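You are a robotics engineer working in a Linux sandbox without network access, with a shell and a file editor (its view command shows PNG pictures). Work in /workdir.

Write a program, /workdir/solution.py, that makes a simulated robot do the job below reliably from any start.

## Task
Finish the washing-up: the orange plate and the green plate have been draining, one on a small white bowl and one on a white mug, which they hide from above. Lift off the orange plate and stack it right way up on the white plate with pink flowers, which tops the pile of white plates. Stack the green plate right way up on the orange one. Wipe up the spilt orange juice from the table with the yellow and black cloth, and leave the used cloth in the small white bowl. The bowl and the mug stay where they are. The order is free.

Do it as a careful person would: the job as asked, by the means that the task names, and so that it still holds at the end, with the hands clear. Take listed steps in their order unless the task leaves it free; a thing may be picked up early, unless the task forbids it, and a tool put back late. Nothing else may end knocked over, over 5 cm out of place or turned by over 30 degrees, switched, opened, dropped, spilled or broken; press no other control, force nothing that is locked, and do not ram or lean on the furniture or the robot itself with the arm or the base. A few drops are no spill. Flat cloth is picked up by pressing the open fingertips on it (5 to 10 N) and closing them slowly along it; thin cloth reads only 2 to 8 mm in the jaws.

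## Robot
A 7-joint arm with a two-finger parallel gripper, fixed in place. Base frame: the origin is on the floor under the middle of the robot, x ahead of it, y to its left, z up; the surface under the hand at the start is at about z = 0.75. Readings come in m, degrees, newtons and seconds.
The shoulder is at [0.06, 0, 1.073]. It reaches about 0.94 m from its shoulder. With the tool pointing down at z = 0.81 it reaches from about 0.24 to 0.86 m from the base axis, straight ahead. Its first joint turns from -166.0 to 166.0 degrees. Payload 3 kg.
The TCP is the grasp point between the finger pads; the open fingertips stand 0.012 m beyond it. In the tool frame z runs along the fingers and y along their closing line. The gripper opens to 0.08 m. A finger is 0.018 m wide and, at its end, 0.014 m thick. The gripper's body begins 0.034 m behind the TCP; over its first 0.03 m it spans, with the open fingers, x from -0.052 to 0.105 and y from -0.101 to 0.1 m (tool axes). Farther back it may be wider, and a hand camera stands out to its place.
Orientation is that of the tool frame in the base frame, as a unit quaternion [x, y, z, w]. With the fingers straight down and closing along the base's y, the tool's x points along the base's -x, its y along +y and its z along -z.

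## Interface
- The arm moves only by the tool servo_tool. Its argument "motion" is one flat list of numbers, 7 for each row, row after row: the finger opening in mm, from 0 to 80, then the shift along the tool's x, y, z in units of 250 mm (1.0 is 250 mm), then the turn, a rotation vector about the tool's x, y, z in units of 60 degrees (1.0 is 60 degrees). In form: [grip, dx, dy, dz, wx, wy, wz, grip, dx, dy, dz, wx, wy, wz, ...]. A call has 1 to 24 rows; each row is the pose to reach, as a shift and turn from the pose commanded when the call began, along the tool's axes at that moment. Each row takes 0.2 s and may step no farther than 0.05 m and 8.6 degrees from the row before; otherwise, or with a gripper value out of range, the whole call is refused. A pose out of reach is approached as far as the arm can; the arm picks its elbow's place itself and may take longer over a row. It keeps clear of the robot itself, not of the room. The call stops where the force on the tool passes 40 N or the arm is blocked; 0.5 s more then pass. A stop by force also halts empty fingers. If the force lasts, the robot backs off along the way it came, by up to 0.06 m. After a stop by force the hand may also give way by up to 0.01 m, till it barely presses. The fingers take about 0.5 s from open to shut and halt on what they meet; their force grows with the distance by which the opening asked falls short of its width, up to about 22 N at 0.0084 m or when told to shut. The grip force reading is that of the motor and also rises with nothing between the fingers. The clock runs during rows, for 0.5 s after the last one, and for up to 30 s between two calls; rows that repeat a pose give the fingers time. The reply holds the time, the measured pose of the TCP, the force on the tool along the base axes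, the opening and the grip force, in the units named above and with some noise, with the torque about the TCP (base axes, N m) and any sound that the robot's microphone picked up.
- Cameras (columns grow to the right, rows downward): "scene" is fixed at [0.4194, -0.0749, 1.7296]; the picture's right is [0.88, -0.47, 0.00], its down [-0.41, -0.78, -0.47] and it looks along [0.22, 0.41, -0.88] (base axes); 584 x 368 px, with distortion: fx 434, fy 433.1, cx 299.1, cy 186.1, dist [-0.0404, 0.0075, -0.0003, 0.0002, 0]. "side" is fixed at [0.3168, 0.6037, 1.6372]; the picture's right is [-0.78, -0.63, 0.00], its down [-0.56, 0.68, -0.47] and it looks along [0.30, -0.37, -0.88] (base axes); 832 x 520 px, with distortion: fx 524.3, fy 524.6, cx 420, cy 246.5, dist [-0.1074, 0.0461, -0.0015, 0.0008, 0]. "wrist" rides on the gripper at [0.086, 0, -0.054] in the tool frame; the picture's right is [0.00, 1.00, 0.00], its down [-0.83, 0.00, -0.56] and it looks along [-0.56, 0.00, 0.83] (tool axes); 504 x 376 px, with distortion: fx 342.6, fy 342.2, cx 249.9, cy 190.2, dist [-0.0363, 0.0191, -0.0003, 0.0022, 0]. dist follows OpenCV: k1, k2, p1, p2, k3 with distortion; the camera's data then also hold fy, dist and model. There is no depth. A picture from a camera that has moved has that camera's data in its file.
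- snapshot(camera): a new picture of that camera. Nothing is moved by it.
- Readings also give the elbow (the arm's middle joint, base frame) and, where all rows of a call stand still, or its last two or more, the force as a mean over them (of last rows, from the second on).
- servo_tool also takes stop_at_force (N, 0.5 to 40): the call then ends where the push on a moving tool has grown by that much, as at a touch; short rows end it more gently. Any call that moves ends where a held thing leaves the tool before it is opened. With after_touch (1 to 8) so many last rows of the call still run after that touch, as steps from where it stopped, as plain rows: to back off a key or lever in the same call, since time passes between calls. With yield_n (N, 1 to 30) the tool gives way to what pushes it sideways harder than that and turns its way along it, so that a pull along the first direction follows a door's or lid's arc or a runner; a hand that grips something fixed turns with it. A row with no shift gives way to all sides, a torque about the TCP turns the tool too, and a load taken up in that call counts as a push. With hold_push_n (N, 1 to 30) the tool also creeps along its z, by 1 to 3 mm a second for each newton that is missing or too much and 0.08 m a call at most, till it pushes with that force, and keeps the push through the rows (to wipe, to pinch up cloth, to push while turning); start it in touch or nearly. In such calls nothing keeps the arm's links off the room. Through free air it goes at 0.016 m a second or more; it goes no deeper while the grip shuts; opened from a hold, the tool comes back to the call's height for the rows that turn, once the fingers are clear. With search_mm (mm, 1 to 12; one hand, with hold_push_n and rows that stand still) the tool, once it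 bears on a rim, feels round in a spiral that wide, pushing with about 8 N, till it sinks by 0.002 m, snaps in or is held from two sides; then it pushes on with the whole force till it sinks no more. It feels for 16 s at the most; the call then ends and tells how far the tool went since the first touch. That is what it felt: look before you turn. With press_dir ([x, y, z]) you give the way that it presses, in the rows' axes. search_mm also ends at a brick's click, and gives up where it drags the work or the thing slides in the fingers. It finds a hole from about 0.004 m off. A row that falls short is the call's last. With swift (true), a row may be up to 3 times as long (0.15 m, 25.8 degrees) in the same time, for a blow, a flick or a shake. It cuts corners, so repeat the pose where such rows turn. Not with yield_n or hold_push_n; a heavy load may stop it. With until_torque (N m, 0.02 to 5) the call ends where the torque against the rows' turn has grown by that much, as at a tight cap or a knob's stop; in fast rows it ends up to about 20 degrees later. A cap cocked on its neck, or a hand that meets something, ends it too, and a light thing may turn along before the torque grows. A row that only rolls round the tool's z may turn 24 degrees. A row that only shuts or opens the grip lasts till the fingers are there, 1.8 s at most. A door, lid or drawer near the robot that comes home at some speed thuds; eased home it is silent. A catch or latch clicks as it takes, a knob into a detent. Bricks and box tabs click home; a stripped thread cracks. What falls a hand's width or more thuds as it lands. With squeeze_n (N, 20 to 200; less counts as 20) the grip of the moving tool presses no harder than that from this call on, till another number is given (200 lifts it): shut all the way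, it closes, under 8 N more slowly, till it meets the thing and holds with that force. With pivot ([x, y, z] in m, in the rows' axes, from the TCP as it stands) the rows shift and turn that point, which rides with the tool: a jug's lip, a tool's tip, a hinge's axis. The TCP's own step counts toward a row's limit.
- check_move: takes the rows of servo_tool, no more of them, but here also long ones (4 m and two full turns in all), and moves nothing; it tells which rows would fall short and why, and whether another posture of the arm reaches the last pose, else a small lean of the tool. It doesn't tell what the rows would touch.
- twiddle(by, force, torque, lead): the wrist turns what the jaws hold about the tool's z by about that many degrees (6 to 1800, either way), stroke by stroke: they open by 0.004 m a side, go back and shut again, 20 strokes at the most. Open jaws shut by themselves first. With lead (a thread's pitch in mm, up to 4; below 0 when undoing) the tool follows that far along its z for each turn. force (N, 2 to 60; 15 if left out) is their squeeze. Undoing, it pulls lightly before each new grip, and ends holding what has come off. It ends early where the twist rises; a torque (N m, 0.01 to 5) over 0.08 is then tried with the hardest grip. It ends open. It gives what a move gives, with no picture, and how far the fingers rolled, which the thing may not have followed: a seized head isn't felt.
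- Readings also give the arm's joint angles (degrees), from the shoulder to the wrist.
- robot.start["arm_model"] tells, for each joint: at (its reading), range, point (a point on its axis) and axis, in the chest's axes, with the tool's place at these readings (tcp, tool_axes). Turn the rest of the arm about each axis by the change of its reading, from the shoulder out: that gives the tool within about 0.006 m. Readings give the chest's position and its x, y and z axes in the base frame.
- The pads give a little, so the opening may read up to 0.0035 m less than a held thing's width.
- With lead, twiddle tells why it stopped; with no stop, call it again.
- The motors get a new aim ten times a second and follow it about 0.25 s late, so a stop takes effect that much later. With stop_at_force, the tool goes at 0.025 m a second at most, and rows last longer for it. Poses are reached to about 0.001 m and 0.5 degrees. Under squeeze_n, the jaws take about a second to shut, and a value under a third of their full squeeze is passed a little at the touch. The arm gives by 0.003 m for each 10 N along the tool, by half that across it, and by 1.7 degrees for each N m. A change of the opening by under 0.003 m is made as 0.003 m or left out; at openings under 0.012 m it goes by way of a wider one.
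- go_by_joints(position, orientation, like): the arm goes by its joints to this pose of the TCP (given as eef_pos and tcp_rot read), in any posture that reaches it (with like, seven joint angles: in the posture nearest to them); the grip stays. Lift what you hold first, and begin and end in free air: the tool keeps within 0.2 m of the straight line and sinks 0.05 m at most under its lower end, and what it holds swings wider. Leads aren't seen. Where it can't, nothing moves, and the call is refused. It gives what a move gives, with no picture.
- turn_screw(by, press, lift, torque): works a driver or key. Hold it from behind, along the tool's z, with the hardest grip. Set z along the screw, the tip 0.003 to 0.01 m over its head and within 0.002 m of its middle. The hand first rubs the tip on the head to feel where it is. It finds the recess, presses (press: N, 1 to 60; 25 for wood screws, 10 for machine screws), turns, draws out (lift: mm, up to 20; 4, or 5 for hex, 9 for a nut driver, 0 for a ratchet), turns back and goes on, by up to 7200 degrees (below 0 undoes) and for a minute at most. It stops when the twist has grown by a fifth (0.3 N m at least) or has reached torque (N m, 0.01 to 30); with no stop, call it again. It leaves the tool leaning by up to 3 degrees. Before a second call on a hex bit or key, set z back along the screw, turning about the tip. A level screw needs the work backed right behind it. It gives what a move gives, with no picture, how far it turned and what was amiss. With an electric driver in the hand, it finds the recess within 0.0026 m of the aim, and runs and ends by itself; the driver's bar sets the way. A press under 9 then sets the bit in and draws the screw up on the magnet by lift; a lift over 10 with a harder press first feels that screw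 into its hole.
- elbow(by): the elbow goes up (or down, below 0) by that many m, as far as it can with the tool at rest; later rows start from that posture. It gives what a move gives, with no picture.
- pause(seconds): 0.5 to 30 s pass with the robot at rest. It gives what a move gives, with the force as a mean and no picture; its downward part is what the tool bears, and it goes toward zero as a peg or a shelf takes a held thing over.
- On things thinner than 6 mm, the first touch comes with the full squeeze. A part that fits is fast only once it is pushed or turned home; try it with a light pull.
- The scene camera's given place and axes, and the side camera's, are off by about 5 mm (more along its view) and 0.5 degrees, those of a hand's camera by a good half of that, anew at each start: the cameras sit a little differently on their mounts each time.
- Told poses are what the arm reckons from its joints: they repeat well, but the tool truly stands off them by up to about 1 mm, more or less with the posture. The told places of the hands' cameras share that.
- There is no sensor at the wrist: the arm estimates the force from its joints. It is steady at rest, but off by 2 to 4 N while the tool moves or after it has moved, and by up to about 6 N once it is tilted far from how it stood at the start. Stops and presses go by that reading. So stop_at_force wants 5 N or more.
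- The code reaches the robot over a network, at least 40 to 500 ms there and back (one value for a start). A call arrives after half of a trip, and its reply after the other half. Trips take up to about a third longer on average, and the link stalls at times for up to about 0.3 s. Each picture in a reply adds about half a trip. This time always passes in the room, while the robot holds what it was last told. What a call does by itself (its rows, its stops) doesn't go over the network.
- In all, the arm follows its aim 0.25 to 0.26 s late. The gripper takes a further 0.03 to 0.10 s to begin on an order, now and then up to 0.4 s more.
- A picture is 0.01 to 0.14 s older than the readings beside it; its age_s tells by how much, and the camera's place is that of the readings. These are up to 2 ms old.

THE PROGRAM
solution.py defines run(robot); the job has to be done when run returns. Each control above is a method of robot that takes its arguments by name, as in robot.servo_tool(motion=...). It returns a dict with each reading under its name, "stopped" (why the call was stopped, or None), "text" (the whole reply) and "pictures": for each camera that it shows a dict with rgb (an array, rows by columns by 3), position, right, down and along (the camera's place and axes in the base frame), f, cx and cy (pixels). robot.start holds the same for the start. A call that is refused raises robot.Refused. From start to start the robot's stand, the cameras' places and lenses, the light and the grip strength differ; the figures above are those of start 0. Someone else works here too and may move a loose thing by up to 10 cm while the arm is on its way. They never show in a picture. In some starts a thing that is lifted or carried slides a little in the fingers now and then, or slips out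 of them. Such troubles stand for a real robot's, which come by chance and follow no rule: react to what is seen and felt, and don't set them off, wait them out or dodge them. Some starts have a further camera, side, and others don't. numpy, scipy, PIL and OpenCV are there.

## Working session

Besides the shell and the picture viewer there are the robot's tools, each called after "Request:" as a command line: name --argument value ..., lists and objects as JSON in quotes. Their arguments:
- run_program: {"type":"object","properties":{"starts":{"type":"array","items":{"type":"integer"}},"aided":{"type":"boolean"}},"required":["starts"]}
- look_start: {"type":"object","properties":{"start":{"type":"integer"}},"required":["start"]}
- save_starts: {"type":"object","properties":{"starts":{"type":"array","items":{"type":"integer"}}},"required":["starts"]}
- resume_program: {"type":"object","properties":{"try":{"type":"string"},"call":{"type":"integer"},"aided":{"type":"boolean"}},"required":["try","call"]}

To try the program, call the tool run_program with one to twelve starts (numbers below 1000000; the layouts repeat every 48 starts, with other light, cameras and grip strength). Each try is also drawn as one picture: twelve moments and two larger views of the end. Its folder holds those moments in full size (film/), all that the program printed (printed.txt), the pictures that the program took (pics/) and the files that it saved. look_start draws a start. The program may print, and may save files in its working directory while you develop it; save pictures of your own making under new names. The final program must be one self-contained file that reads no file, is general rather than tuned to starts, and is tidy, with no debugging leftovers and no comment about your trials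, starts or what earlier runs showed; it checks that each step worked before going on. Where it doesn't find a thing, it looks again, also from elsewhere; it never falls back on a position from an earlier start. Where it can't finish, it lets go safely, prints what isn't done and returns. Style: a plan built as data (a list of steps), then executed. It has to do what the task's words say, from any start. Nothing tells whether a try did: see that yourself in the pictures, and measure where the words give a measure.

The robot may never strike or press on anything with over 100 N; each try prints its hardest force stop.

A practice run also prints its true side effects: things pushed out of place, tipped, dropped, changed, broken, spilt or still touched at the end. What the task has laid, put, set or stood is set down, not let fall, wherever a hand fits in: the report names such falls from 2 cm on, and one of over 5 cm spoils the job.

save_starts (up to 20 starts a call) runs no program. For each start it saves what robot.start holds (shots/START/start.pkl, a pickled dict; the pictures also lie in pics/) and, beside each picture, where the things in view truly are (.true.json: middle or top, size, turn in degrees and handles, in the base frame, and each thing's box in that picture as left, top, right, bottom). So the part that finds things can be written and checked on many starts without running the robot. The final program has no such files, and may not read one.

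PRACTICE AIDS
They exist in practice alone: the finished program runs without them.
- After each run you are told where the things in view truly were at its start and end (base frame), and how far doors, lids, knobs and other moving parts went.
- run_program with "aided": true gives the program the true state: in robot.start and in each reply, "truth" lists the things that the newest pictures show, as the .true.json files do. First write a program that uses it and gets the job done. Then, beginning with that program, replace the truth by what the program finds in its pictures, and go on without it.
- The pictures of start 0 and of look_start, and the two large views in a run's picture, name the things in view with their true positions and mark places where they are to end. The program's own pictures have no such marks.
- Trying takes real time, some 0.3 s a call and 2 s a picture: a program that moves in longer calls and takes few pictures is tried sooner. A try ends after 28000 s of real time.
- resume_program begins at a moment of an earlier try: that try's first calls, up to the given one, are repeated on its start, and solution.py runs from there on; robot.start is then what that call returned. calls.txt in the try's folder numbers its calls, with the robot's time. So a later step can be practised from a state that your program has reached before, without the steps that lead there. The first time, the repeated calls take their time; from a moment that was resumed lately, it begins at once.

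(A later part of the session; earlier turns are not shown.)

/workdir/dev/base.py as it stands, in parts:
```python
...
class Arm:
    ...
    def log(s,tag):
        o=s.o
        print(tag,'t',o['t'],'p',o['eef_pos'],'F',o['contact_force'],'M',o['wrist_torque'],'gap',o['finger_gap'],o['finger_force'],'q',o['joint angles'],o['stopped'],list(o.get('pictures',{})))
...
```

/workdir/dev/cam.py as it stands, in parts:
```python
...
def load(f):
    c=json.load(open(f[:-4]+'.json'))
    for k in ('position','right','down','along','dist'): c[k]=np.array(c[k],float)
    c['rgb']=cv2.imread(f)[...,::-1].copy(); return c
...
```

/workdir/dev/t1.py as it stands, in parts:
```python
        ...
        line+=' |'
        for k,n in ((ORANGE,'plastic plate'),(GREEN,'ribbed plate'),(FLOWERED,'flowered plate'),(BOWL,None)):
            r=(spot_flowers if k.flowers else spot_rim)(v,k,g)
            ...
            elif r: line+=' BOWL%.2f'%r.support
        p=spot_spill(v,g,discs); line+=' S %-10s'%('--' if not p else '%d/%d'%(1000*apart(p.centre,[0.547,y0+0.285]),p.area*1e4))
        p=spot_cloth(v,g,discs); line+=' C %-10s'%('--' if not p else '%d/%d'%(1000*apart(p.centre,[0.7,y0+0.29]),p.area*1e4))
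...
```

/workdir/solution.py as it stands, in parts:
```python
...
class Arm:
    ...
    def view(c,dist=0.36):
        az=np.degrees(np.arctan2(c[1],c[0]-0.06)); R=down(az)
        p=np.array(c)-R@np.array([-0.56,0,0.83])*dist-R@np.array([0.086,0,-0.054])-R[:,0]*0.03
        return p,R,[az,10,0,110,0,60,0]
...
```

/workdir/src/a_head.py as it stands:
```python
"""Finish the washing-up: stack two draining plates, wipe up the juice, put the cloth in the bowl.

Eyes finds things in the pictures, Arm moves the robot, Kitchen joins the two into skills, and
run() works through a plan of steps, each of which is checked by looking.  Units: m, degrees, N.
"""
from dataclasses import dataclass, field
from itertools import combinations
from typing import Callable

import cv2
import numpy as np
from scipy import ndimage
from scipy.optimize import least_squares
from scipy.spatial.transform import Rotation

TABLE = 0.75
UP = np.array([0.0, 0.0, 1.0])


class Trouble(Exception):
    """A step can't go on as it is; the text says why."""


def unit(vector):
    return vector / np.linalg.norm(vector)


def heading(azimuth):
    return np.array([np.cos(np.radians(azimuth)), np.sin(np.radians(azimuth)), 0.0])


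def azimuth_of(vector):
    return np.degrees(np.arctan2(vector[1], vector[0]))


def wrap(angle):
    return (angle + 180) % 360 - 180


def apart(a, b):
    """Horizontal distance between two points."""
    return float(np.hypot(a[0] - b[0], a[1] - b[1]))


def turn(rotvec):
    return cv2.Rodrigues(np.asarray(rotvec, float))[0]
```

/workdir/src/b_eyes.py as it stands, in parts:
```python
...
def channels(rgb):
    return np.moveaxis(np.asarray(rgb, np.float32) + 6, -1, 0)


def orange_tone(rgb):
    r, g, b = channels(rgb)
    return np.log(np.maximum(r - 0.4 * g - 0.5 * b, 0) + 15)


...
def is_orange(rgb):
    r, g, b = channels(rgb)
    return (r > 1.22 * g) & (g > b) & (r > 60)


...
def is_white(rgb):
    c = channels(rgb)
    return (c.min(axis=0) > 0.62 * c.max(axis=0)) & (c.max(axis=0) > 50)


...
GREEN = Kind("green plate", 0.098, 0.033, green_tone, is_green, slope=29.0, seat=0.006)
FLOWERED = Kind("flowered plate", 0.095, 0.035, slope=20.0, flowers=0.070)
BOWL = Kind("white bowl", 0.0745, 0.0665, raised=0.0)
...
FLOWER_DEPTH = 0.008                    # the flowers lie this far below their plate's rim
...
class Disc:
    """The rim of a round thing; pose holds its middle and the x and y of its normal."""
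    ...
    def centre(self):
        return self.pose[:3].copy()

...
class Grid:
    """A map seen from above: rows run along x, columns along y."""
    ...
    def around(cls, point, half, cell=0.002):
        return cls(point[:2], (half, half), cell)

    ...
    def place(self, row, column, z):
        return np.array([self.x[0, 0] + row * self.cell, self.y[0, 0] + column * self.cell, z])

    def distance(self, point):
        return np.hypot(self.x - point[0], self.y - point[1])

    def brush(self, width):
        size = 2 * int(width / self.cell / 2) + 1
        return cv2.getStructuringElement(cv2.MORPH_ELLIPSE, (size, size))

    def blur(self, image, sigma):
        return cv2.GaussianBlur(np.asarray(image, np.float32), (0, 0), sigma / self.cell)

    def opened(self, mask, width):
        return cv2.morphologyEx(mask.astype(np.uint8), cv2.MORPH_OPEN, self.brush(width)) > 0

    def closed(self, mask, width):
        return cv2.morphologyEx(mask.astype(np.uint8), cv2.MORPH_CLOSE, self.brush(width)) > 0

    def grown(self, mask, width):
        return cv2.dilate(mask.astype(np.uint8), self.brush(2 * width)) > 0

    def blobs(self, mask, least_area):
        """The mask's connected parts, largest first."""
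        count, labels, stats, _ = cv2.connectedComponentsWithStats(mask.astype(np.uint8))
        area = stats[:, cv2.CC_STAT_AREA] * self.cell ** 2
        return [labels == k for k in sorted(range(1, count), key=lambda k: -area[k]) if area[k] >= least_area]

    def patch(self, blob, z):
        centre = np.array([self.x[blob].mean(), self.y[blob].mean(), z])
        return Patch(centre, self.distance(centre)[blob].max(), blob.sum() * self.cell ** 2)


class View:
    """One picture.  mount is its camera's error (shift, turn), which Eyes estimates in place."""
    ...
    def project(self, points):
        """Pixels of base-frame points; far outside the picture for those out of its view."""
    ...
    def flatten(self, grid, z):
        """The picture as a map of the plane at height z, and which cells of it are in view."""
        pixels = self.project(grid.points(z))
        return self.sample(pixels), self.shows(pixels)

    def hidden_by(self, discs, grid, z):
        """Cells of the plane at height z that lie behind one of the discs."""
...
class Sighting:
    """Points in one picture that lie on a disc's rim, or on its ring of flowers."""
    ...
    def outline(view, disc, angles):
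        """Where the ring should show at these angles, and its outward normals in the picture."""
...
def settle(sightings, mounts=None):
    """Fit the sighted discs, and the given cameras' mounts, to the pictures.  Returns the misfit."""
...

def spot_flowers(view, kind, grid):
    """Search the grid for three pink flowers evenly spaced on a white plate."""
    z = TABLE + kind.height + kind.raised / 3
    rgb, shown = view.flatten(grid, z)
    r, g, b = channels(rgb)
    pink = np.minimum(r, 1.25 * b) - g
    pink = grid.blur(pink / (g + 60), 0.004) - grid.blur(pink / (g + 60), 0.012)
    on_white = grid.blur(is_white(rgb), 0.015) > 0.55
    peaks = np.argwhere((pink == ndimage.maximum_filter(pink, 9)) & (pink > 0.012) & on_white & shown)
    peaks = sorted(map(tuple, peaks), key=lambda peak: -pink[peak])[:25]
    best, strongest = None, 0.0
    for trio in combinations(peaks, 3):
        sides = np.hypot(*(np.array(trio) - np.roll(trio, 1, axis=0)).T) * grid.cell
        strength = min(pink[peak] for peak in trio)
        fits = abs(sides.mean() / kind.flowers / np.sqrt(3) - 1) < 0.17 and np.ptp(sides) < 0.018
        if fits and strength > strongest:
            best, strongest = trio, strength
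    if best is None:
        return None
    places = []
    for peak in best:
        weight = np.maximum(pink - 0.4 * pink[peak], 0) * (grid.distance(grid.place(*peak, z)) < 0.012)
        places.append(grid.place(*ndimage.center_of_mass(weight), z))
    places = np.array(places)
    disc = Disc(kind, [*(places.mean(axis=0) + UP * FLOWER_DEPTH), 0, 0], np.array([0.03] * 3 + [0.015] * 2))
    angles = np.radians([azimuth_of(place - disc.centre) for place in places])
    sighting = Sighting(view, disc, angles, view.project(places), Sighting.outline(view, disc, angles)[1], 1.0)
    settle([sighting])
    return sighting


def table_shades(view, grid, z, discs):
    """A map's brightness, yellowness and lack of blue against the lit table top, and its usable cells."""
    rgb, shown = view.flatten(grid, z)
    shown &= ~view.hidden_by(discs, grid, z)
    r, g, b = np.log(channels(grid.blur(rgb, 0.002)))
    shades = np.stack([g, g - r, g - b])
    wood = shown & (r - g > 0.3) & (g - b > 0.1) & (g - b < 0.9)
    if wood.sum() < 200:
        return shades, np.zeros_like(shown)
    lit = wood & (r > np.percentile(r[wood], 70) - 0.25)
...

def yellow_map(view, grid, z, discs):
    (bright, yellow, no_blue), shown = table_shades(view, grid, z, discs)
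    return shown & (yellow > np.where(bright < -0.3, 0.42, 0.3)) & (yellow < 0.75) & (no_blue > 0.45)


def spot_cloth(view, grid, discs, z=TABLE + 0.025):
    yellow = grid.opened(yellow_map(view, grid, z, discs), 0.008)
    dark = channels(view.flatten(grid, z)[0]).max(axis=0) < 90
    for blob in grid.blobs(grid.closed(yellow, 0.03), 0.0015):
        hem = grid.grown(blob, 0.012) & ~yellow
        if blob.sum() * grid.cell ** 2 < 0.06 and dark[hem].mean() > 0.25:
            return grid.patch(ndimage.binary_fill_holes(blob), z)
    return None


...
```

View /workdir/dev/m.png

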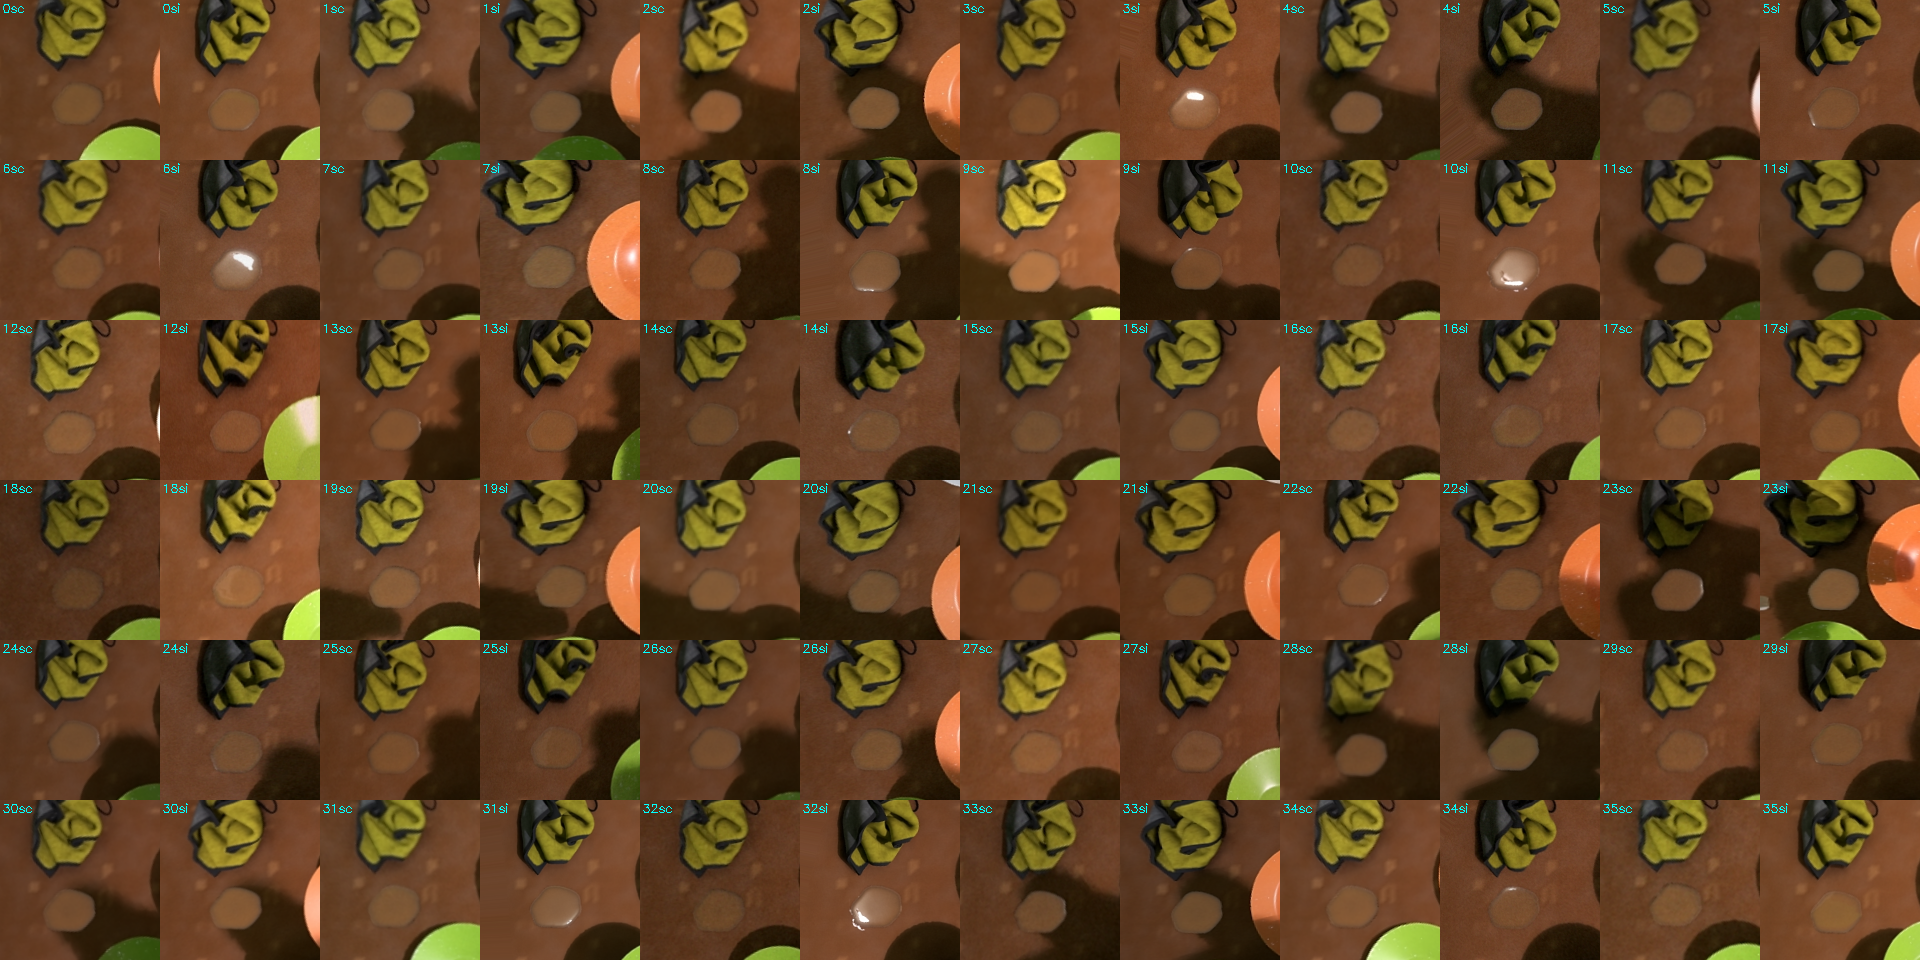

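```bash
cd /workdir; cat > dev/t3.py <<'E'
import sys,pickle,json,time,os
exec(open('src/a_head.py').read()+open('src/b_eyes.py').read())
np.set_printoptions(precision=2,suppress=True,linewidth=200)
def tru(T,name):
    t=[x for x in T if x['name']==name][0]; c=np.array(t['centre'])
    return c+[0,0,t['size'][2]/2-0.0012] if 'size' in t else c
rows=[]
ims=[]
for s in range(36):
    d=pickle.load(open(f'shots/{s}/start.pkl','rb')); T=json.load(open(f'shots/{s}/pics/000_scene.true.json'))['things']
    y0=tru(T,'plastic plate')[1]
    for cam in ('scene','side'):
        v=View(cam,d['pictures'][cam],np.zeros(6)); g=Grid.around([0.6,y0+0.29],0.16,0.002)
        rgb=v.flatten(g,TABLE)[0]; L=np.log(channels(rgb))
        dist=g.distance([0.545,y0+0.295]); a=np.median(L[:,dist<0.025],axis=1)
        ring=(dist>0.065)&(dist<0.11)&(L[0]-L[1]>0.3); ring&=L[0]>np.percentile(L[0][ring],60)-0.1; ring&=L[0]<a[0]+0.1
        b=np.median(L[:,ring],axis=1)
        rows.append(np.r_[a[1]-b[1],(a[1]-a[0])-(b[1]-b[0]),(a[1]-a[2])-(b[1]-b[2]),a[0]-a[1],a[1]-a[2],b[0]-b[1],b[1]-b[2]])
        if s<6:
            G=Grid(); ims.append(v.flatten(G,TABLE)[0].clip(0,255).astype(np.uint8)[::-1,::-1,::-1])
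rows=np.array(rows)
print('bright yellow noblue | spill r-g g-b | table r-g g-b')
for q in (0,5,25,50,75,95,100): print(q,np.percentile(rows,q,axis=0))
cv2.imwrite('dev/m.png',np.vstack([np.hstack(ims[r:r+3]) for r in range(0,12,3)]))
E
python dev/t3.py
```

```text
bright yellow noblue | spill r-g g-b | table r-g g-b
0 [ 0.12  0.03 -0.48  0.22  0.2   0.39  0.38]
5 [ 0.16  0.08 -0.19  0.29  0.35  0.42  0.4 ]
25 [0.21 0.08 0.   0.35 0.44 0.45 0.43]
50 [0.23 0.09 0.02 0.37 0.47 0.46 0.46]
75 [0.27 0.11 0.03 0.4  0.5  0.49 0.48]
95 [0.38 0.18 0.05 0.42 0.54 0.53 0.54]
100 [0.96 0.27 0.08 0.47 0.55 0.58 0.94]
```

View /workdir/dev/m.png

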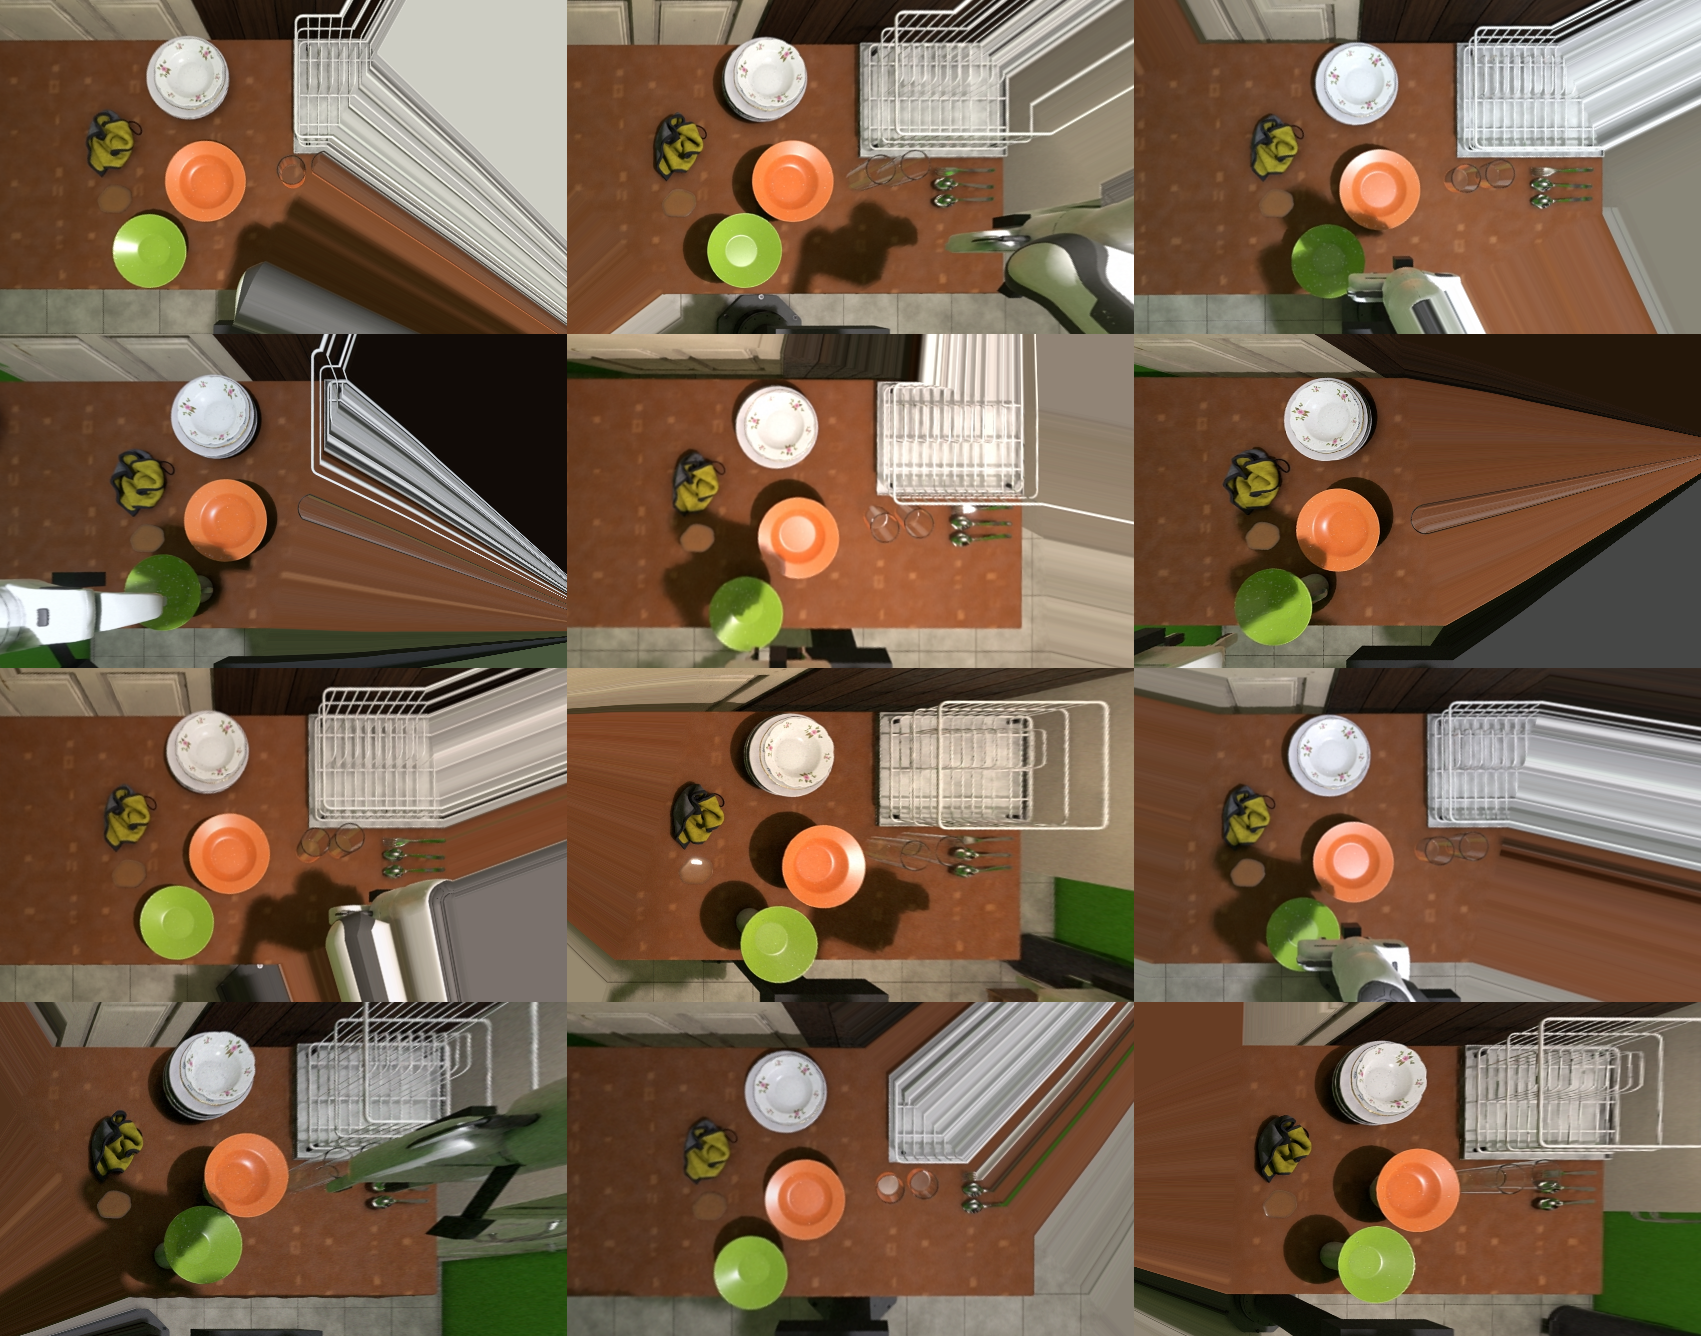

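```bash
cd /workdir; python - <<'E'
import sys,pickle,json,time,os
exec(open('src/a_head.py').read()+open('src/b_eyes.py').read())
np.set_printoptions(precision=0,suppress=True,linewidth=200)
def tru(T,name):
    t=[x for x in T if x['name']==name][0]; c=np.array(t['centre'])
    return c+[0,0,t['size'][2]/2-0.0012] if 'size' in t else c
ims=[]
for s,cam in ((9,'scene'),(29,'scene'),(29,'side'),(12,'side'),(24,'side'),(11,'scene')):
    d=pickle.load(open(f'shots/{s}/start.pkl','rb')); T=json.load(open(f'shots/{s}/pics/000_scene.true.json'))['things']
    v=View(cam,d['pictures'][cam],np.zeros(6)); c=tru(T,'plastic plate')
    g=Grid.around(c,0.09); print(s,cam,np.percentile(v.flatten(g,c[2])[0].reshape(-1,3),[10,50,90],axis=0).ravel())
    g=Grid((0.65,c[1]+.05),(0.4,0.3),0.0016); ims.append(v.flatten(g,0.82)[0].clip(0,255).astype(np.uint8)[::-1,::-1,::-1])
cv2.imwrite('dev/m.png',np.vstack([np.hstack(ims[r:r+3]) for r in range(0,6,3)]))
print([t for t in T if t['name']=='flowered plate'])
E
```

```text
9 scene [250. 150.  70. 254. 184. 104. 255. 229. 171.]
29 scene [ 90.  46.  15. 104.  57.  28. 218. 112.  73.]
29 side [ 84.  45.  13.  93.  52.  20. 121.  74.  43.]
12 side [229. 104.  46. 242. 118.  58. 251. 134.  77.]
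24 side [186.  92.  46. 213. 113.  63. 226. 138. 104.]
11 scene [207.  99.  47. 232. 126.  75. 253. 179. 154.]Traceback (most recent call last):
  File "<stdin>", line 13, in <module>
    return _nx.concatenate(arrs, 0, dtype=dtype, casting=casting)
           ~~~~~~~~~~~~~~~^^^^^^^^^^^^^^^^^^^^^^^^^^^^^^^^^^^^^^^
ValueError: all the input array dimensions except for the concatenation axis must match exactly, but along dimension 1, the array at index 0 has size 1125 and the array at index 1 has size 1126
```

View /workdir/dev/m.png

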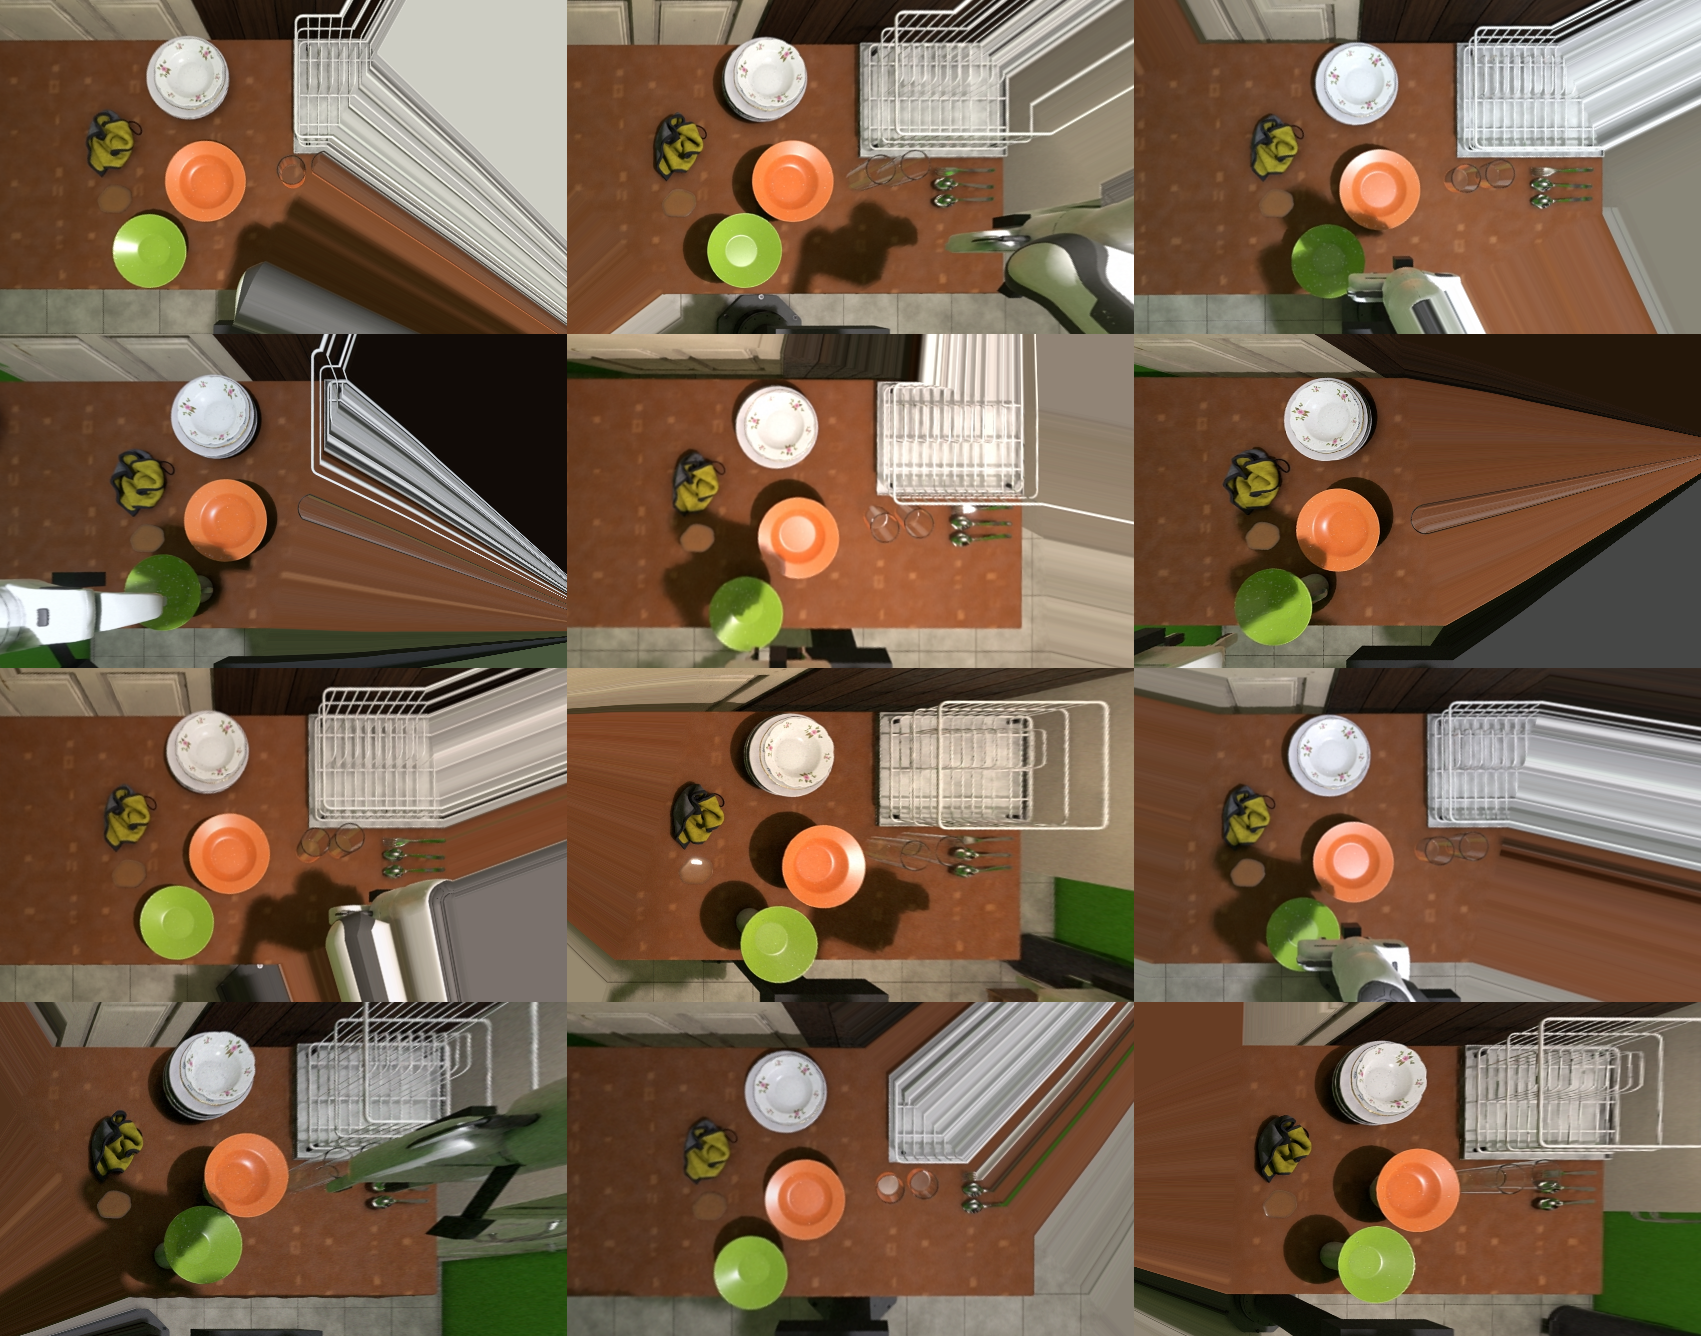

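```bash
cd /workdir; cat > dev/h.py <<'E'
import sys,pickle,json,time,os,glob
exec(open('/workdir/src/a_head.py').read()+open('/workdir/src/b_eyes.py').read())
np.set_printoptions(precision=1,suppress=True,linewidth=200)
def tru(T,name):
    t=[x for x in T if x['name']==name]
    if not t: return None
    t=t[0]; c=np.array(t['centre'])
    return np.r_[c[:2],t['foot_top_z'][1]-0.0012] if 'foot_top_z' in t and t.get('tilt',0)<1.5 else c+[0,0,0.016]
def shot(s):
    return pickle.load(open(f'/workdir/shots/{s}/start.pkl','rb')), json.load(open(f'/workdir/shots/{s}/pics/000_scene.true.json'))['things']
def top(v,g,z): return v.flatten(g,z)[0].clip(0,255).astype(np.uint8)[::-1,::-1,::-1].copy()
def sheet(ims,cols,f='/workdir/dev/m.png'):
    h=max(i.shape[0] for i in ims);w=max(i.shape[1] for i in ims)
    ims=[cv2.copyMakeBorder(i,0,h-i.shape[0],0,w-i.shape[1],0) for i in ims]
    while len(ims)%cols: ims.append(ims[0]*0)
    cv2.imwrite(f,np.vstack([np.hstack(ims[r:r+cols]) for r in range(0,len(ims),cols)]))
def loadpic(f):
    c=json.load(open(f[:-4]+'.json')); c['rgb']=cv2.imread(f)[...,::-1].copy(); return c
E
python - <<'E'
exec(open('dev/h.py').read())
ims=[]
for s,cam in ((9,'scene'),(29,'scene'),(29,'side'),(12,'side'),(24,'side'),(11,'scene')):
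    d,T=shot(s)
    v=View(cam,d['pictures'][cam],np.zeros(6)); c=tru(T,'plastic plate')
    g=Grid((0.72,c[1]+.03),(0.3,0.17),0.0016); ims.append(top(v,g,0.82))
sheet(ims,6)
print([t for t in T if t['name']=='flowered plate'])
E
```

```text
[{'name': 'flowered plate', 'centre': [0.886, 0.211, 0.802], 'size': [0.19, 0.19, 0.036], 'yaw': -90.0, 'tilt': 1, 'foot_top_z': [0.782, 0.823], 'box': [143, 181, 224, 263]}]
```

View /workdir/dev/m.png

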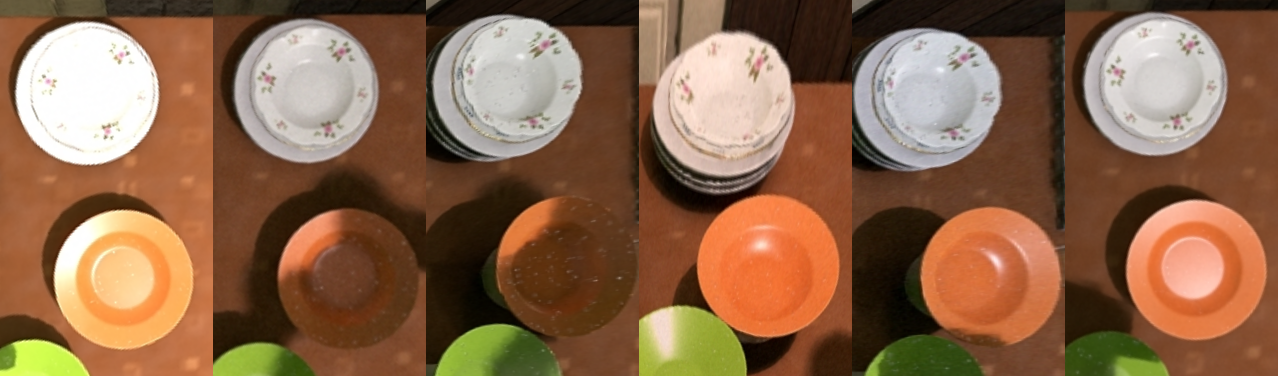

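```bash
cd /workdir; python - <<'E'
exec(open('dev/h.py').read())
obs=[]
for s in range(36):
    d,T=shot(s); c=np.array([t for t in T if t['name']=='flowered plate'][0]['centre']); c[2]=0.82
    for cam in ('scene','side'):
        v=View(cam,d['pictures'][cam],np.zeros(6))
        r=spot_flowers(v,FLOWERED,Grid.around(c,0.15,0.003))
        if r:
            for a,px in zip(r.angles,r.pixels): obs.append((v,c,np.degrees(a),px))
A=np.array([o[2] for o in obs]); print(np.histogram(A,bins=24,range=(-180,180))[0])
for a0 in (-45,80,-165):
    O=[o for o in obs if abs(wrap(o[2]-a0))<30]
    f=lambda x:np.concatenate([o[0].project(o[1]+x)-o[3] for o in O])
    r=least_squares(f,0.07*heading(a0),loss='soft_l1',f_scale=3); print(len(O),r.x*1000,np.hypot(*r.x[:2])*1000,azimuth_of(r.x),np.std(r.fun))
E
```

```text
[ 0 72  0  0  0  0  0  0  0 72  0  0  0  0  0  0  0 72  0  0  0  0  0  0]
72 [ 54.9 -46.2  -9.1] 71.76395119315823 -40.10972592187568 2.40241386243655
72 [12.  72.1 -9.2] 73.10233728784686 80.55478923950997 2.3480960359417655
72 [-69.4 -24.3  -6.3] 73.5430904614679 -160.66595221513697 2.3038867697235337
```

```bash
cd /workdir; python - <<'E'
import re
s=open('src/b_eyes.py').read()
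s=s.replace("np.log(np.maximum(r - 0.4 * g - 0.5 * b, 0) + 15)","np.log(np.maximum(r - 0.25 * g - 0.3 * b, 0) + 15)")
s=s.replace("return (r > 1.22 * g) & (g > b) & (r > 60)","return (r > np.minimum(1.22 * g, 250)) & (g > b) & (r > 1.25 * b) & (r > 60)")
s=s.replace("flowers=0.070","flowers=0.0728")
a=s.index("def spot_flowers"); b=s.index("def yellow_map")
s=s[:a]+'''def spot_flowers(view, kind, grid):
    """Search the grid for three pink flowers evenly spaced round a smooth white middle."""
    z = TABLE + kind.height + kind.raised / 3
    rgb, shown = view.flatten(grid, z)
    r, g, b = channels(rgb)
    pink = (np.minimum(r, 1.25 * b) - g) / (g + 60)
    pink = grid.blur(pink, 0.004) - grid.blur(pink, 0.012)
    white = grid.blur(is_white(rgb), 0.015)
    rough = grid.blur(abs(np.log(g / grid.blur(g, 0.005))), 0.01)
    peaks = np.argwhere((pink == ndimage.maximum_filter(pink, 9)) & (pink > 0.012) & (white > 0.55) & shown)
    peaks = peaks[np.argsort(-pink[tuple(peaks.T)])[:50]]
    if len(peaks) < 3:
        return None
    trios = np.array(list(combinations(peaks, 3)))
    sides = np.linalg.norm(trios - np.roll(trios, 1, axis=1), axis=2) * grid.cell
    middles = tuple(trios.mean(axis=1).astype(int).T)
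    fits = (abs(sides.mean(axis=1) / kind.flowers / np.sqrt(3) - 1) < 0.17) & (np.ptp(sides, axis=1) < 0.018)
    fits &= (white[middles] > 0.9) & (rough[middles] < 0.025)
    strength = fits * pink[trios[..., 0], trios[..., 1]].min(axis=1)
    if strength.max() < 0.02:
        return None
    places = []
    for peak in map(tuple, trios[strength.argmax()]):
        weight = np.maximum(pink - 0.4 * pink[peak], 0) * (grid.distance(grid.place(*peak, z)) < 0.012)
        places.append(grid.place(*ndimage.center_of_mass(weight), z))
    places = np.array(places)
    disc = Disc(kind, [*(places.mean(axis=0) + UP * FLOWER_DEPTH), 0, 0], np.array([0.03] * 3 + [0.015] * 2))
    angles = np.radians([azimuth_of(place - disc.centre) for place in places])
    outward = Sighting.outline(view, disc, angles)[1]
    sighting = Sighting(view, disc, angles, view.project(places), outward, 1.0)
    settle([sighting])
    return sighting


def table_shades(view, grid, z, discs):
    """A map's brightness, yellowness and lack of blue against the lit table top, and its usable cells."""
    rgb, shown = view.flatten(grid, z)
    shown &= ~view.hidden_by(discs, grid, z)
    r, g, b = np.log(channels(grid.blur(rgb, 0.002)))
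    shades = np.stack([g, g - r, g - b])
    brown = shown & (r - g > 0.3) & (g - b > 0.1) & (g - b < 0.9)
    if brown.sum() < 200:
        return shades, np.zeros_like(shown)
    lit = brown & (r > np.percentile(r[brown], 70) - 0.25)
    return shades - np.median(shades[:, lit], axis=1)[:, None, None], shown


def juice_map(view, grid, discs):
    """How much lighter and yellower than the table each cell is, and the cells that show table or juice."""
    (bright, yellow, no_blue), shown = table_shades(view, grid, TABLE, discs)
    tone = cv2.morphologyEx(bright + 1.5 * yellow, cv2.MORPH_OPEN, grid.brush(0.016))
    shadow = bright < -0.3
    return tone, shown & (yellow > -0.12) & (yellow < np.where(shadow, 0.38, 0.24)) & (shadow | (abs(no_blue) < 0.4))


def spot_spill(view, grid, discs):
    """The plump, table-coloured blob that stands out most from the table all round it."""
    tone, table = juice_map(view, grid, discs)
    best, strongest = None, 0.12
    for level in np.arange(0.0, 0.6, 0.06):
        for blob in grid.blobs(grid.opened(tone > level, 0.03), 0.002, 0.03):
            margin = grid.grown(blob, 0.022) & ~grid.grown(blob, 0.008)
            contrast = np.percentile(tone[blob], 25) - np.percentile(tone[margin], 75)
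            if contrast > strongest and table[margin].mean() > 0.7 and table[blob].mean() > 0.5:
                best, strongest = grid.patch(blob, TABLE), contrast
    return best


'''+s[b:]
s=s.replace('''    def blobs(self, mask, least_area):
        """The mask's connected parts, largest first."""''','''    def blobs(self, mask, least, most):
        """The mask's connected parts with an area between least and most, largest first."""''')
s=s.replace("if area[k] >= least_area]","if least < area[k] < most]")
s=s.replace("grid.blobs(grid.closed(yellow, 0.03), 0.0015)","grid.blobs(grid.closed(yellow, 0.03), 0.0015, 0.06)").replace("if blob.sum() * grid.cell ** 2 < 0.06 and dark[hem].mean() > 0.25:","if dark[hem].mean() > 0.25:")
open('src/b_eyes.py','w').write(s)
E
sed -i 's/0.547,y0+0.285/0.547,y0+0.295/' dev/t1.py; time python dev/t1.py
```

```text
0  | 10/1.0   10/0.9   12/1.0   S 5/59       C 6/116      | 3/1.0    3/1.0    4/1.0    BOWL0.49 S 9/62       C 11/104    
1  | 10/0.9   10/0.9   12/1.0   S 20/72      C 17/104     | 4/1.0    5/0.8    7/1.0    BOWL0.49 S 9/74       C 7/135     
2  | 3/0.9    3/1.0    5/1.0    S 10/58      C 12/98      | 5/1.0    5/1.0    6/1.0    S 8/63       C 1/130     
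3  | 9/1.0    9/1.0    8/1.0    BOWL0.46 S 15/66      C 15/112     | 1/1.0    2/1.0    8/1.0    S 8/49       C 9/89      
4  | 4/1.0    4/0.8    3/1.0    S 12/63      C 15/103     | 4/1.0    4/0.9    4/1.0    S 6/63       C 8/102     
5  | 11/1.0   9/1.0    13/1.0   S 622/26     C 17/103     | 0/1.0    5/1.0    5/1.0    BOWL0.47 S 7/71       C 8/89      
6  | 6/1.0    7/0.9    7/1.0    S 541/37     C 6/106      | 4/0.9    2/0.9    3/1.0    S 0/46       C 10/90     
7  | 1/1.0    3/1.0    1/1.0    S 541/26     C 10/95      | 7/1.0    8/0.9    6/1.0    S 18/72      C 9/133     
8  | 3/0.9    3/1.0    3/1.0    S 7/63       C 8/99       | 3/0.9    4/1.0    2/1.0    S 12/66      C 13/95     
9  | 6/0.8    5/0.6    4/1.0    S 534/27     C 13/98      | 6/1.0    5/1.0    6/1.0    S 3/62       C 11/83     
10  | 6/1.0    7/1.0    6/1.0    S 546/23     C 1/96       | 4/1.0    5/0.9    7/1.0    BOWL0.49 S 10/59      C 8/92      
11  | 12/1.0   11/0.7   12/1.0   S 7/62       C 6/101      | 3/1.0    3/1.0    3/1.0    BOWL0.52 S 9/59       C 9/131     
12  | 10/0.9   9/1.0    13/1.0   S 22/73      C 19/102     | 5/1.0    2/0.8    --       BOWL0.48 S 10/61      C 14/116    
13  | 2/0.8    2/1.0    3/1.0    S 6/58       C 9/96       | 3/0.9    2/1.0    6/1.0    S 14/72      C 17/100    
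14  | 8/1.0    8/1.0    9/1.0    S 9/66       C 7/106      | 4/0.7    3/0.9    11/1.0   BOWL0.50 S 11/75      C 14/79     
15  | 7/1.0    5/1.0    5/1.0    S 10/61      C 15/99      | 4/1.0    5/1.0    5/1.0    S 11/62      C 5/126     
16  | 4/1.0    4/1.0    2/1.0    S 11/63      C 11/96      | 5/0.9    4/1.0    9/1.0    S 6/57       C 2/106     
17  | 10/1.0   11/1.0   8/1.0    S 9/63       C 10/99      | 4/1.0    4/0.9    2/1.0    S --         C 7/135     
18  | 4/1.0    5/1.0    4/1.0    S 5/63       C 6/107      | 7/1.0    7/1.0    13/1.0   S 0/57       C 7/94      
19  | 6/0.9    4/1.0    8/1.0    S 529/28     C 6/109      | 5/1.0    4/1.0    6/1.0    S 7/56       C 15/123    
20  | 2/1.0    1/1.0    4/1.0    S 6/67       C 9/96       | 3/1.0    3/1.0    2/1.0    S 10/75      C 8/115     
21  | 4/1.0    2/1.0    6/1.0    S 11/56      C 12/99      | 10/1.0   10/1.0   9/1.0    S 24/71      C 15/119    
22  | 17/0.9   17/1.0   14/1.0   BOWL0.55 S 11/76      C 11/94      | 0/1.0    1/0.9    0/1.0    S 7/72       C 4/130     
23  | 5/0.9    5/0.8    2/1.0    S 7/67       C 12/94      | 8/1.0    12/0.8   10/1.0   S 8/61       C 6/125     
24  | 12/1.0   11/1.0   13/1.0   S 14/71      C 7/99       | 11/0.9   7/1.0    7/1.0    BOWL0.47 S 11/74      C 16/82     
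25  | 8/0.8    9/1.0    10/1.0   S 14/64      C 17/100     | 6/0.9    4/1.0    9/1.0    S 4/77       C 7/105     
26  | 3/0.9    1/1.0    4/1.0    S 6/67       C 7/102      | 4/1.0    7/1.0    7/1.0    S 7/62       C 5/123     
27  | 2/1.0    5/1.0    5/1.0    BOWL0.56 S 538/33     C 13/97      | 3/1.0    3/1.0    2/1.0    BOWL0.49 S 9/55       C 13/111    
28  | 13/0.9   14/0.8   13/1.0   S 19/62      C 21/98      | 1/1.0    1/1.0    5/1.0    S 11/60      C 16/92     
29  | 12/0.6   12/1.0   11/1.0   S 14/58      C 15/99      | 20/0.6   8/1.0    8/1.0    S 7/76       C 2/85      
30  | 11/1.0   11/0.9   9/1.0    S 20/69      C 16/111     | 0/1.0    1/1.0    1/1.0    S 7/70       C 3/114     
31  | 0/1.0    1/1.0    8/1.0    S 7/64       C 4/114      | 4/0.9    4/1.0    5/1.0    S 4/52       C 6/98      
32  | 7/1.0    8/1.0    5/1.0    S 9/66       C 8/113      | 8/1.0    6/1.0    2/1.0    S 10/49      C 5/89      
33  | 12/0.9   10/0.8   15/1.0   S 12/58      C 15/91      | 7/1.0    8/0.8    6/1.0    S 12/58      C 10/125    
34  | 5/1.0    6/1.0    6/1.0    S 13/74      C 8/116      | 3/0.9    2/1.0    12/1.0   S 7/65       C 7/86      
35  | 7/0.8    9/1.0    9/1.0    S 3/59       C 2/102      | 5/1.0    4/1.0    5/1.0    S 16/49      C 17/100    
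real	1m11.399s
user	1m2.124s
sys	0m8.315s
```

```bash
cd /workdir; cat > dev/t4.py <<'E'
exec(open('dev/h.py').read())
np.set_printoptions(precision=3)
tp=[];fp=[]
for s in range(36):
    d,T=shot(s); y0=tru(T,'plastic plate')[1]
    discs=[Disc(k,[*tru(T,n),0,0]) for k,n in ((ORANGE,'plastic plate'),(GREEN,'ribbed plate'),(FLOWERED,'flowered plate'))]
    for cam in ('scene','side'):
        view=View(cam,d['pictures'][cam],np.zeros(6)); grid=Grid()
        (bright, yellow, no_blue), shown = table_shades(view, grid, TABLE, discs)
        tone, table = juice_map(view, grid, discs)
        raw=np.log(channels(view.flatten(grid,TABLE)[0])[1]); rough=abs(raw-grid.blur(raw,0.004))
        best={}
        for level in np.arange(0.0, 0.6, 0.06):
            for blob in grid.blobs(grid.opened(tone > level, 0.03), 0.002, 0.03):
                margin = grid.grown(blob, 0.022) & ~grid.grown(blob, 0.008)
                contrast = np.percentile(tone[blob], 25) - np.percentile(tone[margin], 75)
                p=grid.patch(blob,TABLE); ok=apart(p.centre,[0.547,y0+.295])<0.04
                if contrast>0.1 and (ok or table[margin].mean()>0.55 and table[blob].mean()>0.3):
                    key='t' if ok else tuple(np.round(p.centre[:2]*10))
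                    row=[s,cam=='side',p.centre[0],p.centre[1]-y0,contrast,p.area*1e4,table[margin].mean(),table[blob].mean(),np.percentile(rough[blob],60),np.median(yellow[blob]),np.median(no_blue[blob])]
                    if key not in best or best[key][4]<contrast: best[key]=row
        for k,r in best.items(): (tp if k=='t' else fp).append(r)
print('s cam x y contrast area tabM tabB rough yellow noblue')
for A in (tp,fp):
    A=np.array(A,float); print(len(A))
    for q in (0,5,50,95,100): print(q,np.percentile(A,q,axis=0)[2:])
fp=np.array(fp,float); print(fp[np.argsort(fp[:,8])][:12])
E
python dev/t4.py
```

```text
s cam x y contrast area tabM tabB rough yellow noblue
71
0 [ 0.529  0.284  0.192 45.9    0.789  0.357  0.008  0.077 -0.236]
5 [ 0.534  0.288  0.214 49.275  0.997  0.87   0.009  0.083 -0.114]
50 [ 0.541  0.299  0.287 63.18   1.     1.     0.015  0.094  0.024]
95 [ 0.552  0.313  0.798 75.69   1.     1.     0.025  0.157  0.043]
100 [ 0.559  0.315  0.973 77.76   1.     1.     0.035  0.261  0.082]
43
0 [ 0.285 -0.647  0.106 20.16   0.654  0.302  0.02  -0.001 -0.307]
5 [ 0.589 -0.503  0.108 20.493  0.793  0.323  0.021  0.089 -0.283]
50 [ 0.611 -0.251  0.213 28.35   0.959  0.946  0.042  0.155 -0.139]
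95 [  0.627  -0.224   0.509 166.743   1.      1.      0.112   0.349   0.024]
100 [  0.633  -0.123   0.862 272.52    1.      1.      0.141   0.353   0.042]
[[ 9.     0.     0.615 -0.334  0.213 27.36   0.987  0.97   0.02   0.098 -0.139]
 [ 5.     0.     0.612 -0.323  0.421 23.22   0.905  0.973  0.021  0.164 -0.22 ]
 [19.     0.     0.617 -0.23   0.513 27.27   0.93   0.964  0.021  0.178 -0.215]
 [ 7.     1.     0.504 -0.123  0.108 21.06   1.     1.     0.022 -0.001 -0.047]
 [ 9.     0.     0.605 -0.237  0.419 27.99   0.959  0.942  0.024  0.152 -0.187]
 [ 6.     0.     0.609 -0.244  0.84  29.88   0.953  0.373  0.024  0.252 -0.275]
 [31.     0.     0.627 -0.247  0.246 20.16   1.     1.     0.027  0.154  0.027]
 [16.     1.     0.623 -0.25   0.167 38.97   0.975  0.956  0.028  0.163 -0.008]
 [ 3.     0.     0.616 -0.243  0.263 20.43   0.981  1.     0.028  0.143  0.005]
 [31.     0.     0.633 -0.34   0.154 21.78   0.978  0.971  0.029  0.143  0.019]
 [34.     0.     0.624 -0.237  0.271 20.34   1.     1.     0.03   0.155  0.042]
 [29.     1.     0.625 -0.268  0.155 28.35   0.654  0.93   0.03   0.143 -0.083]]
```

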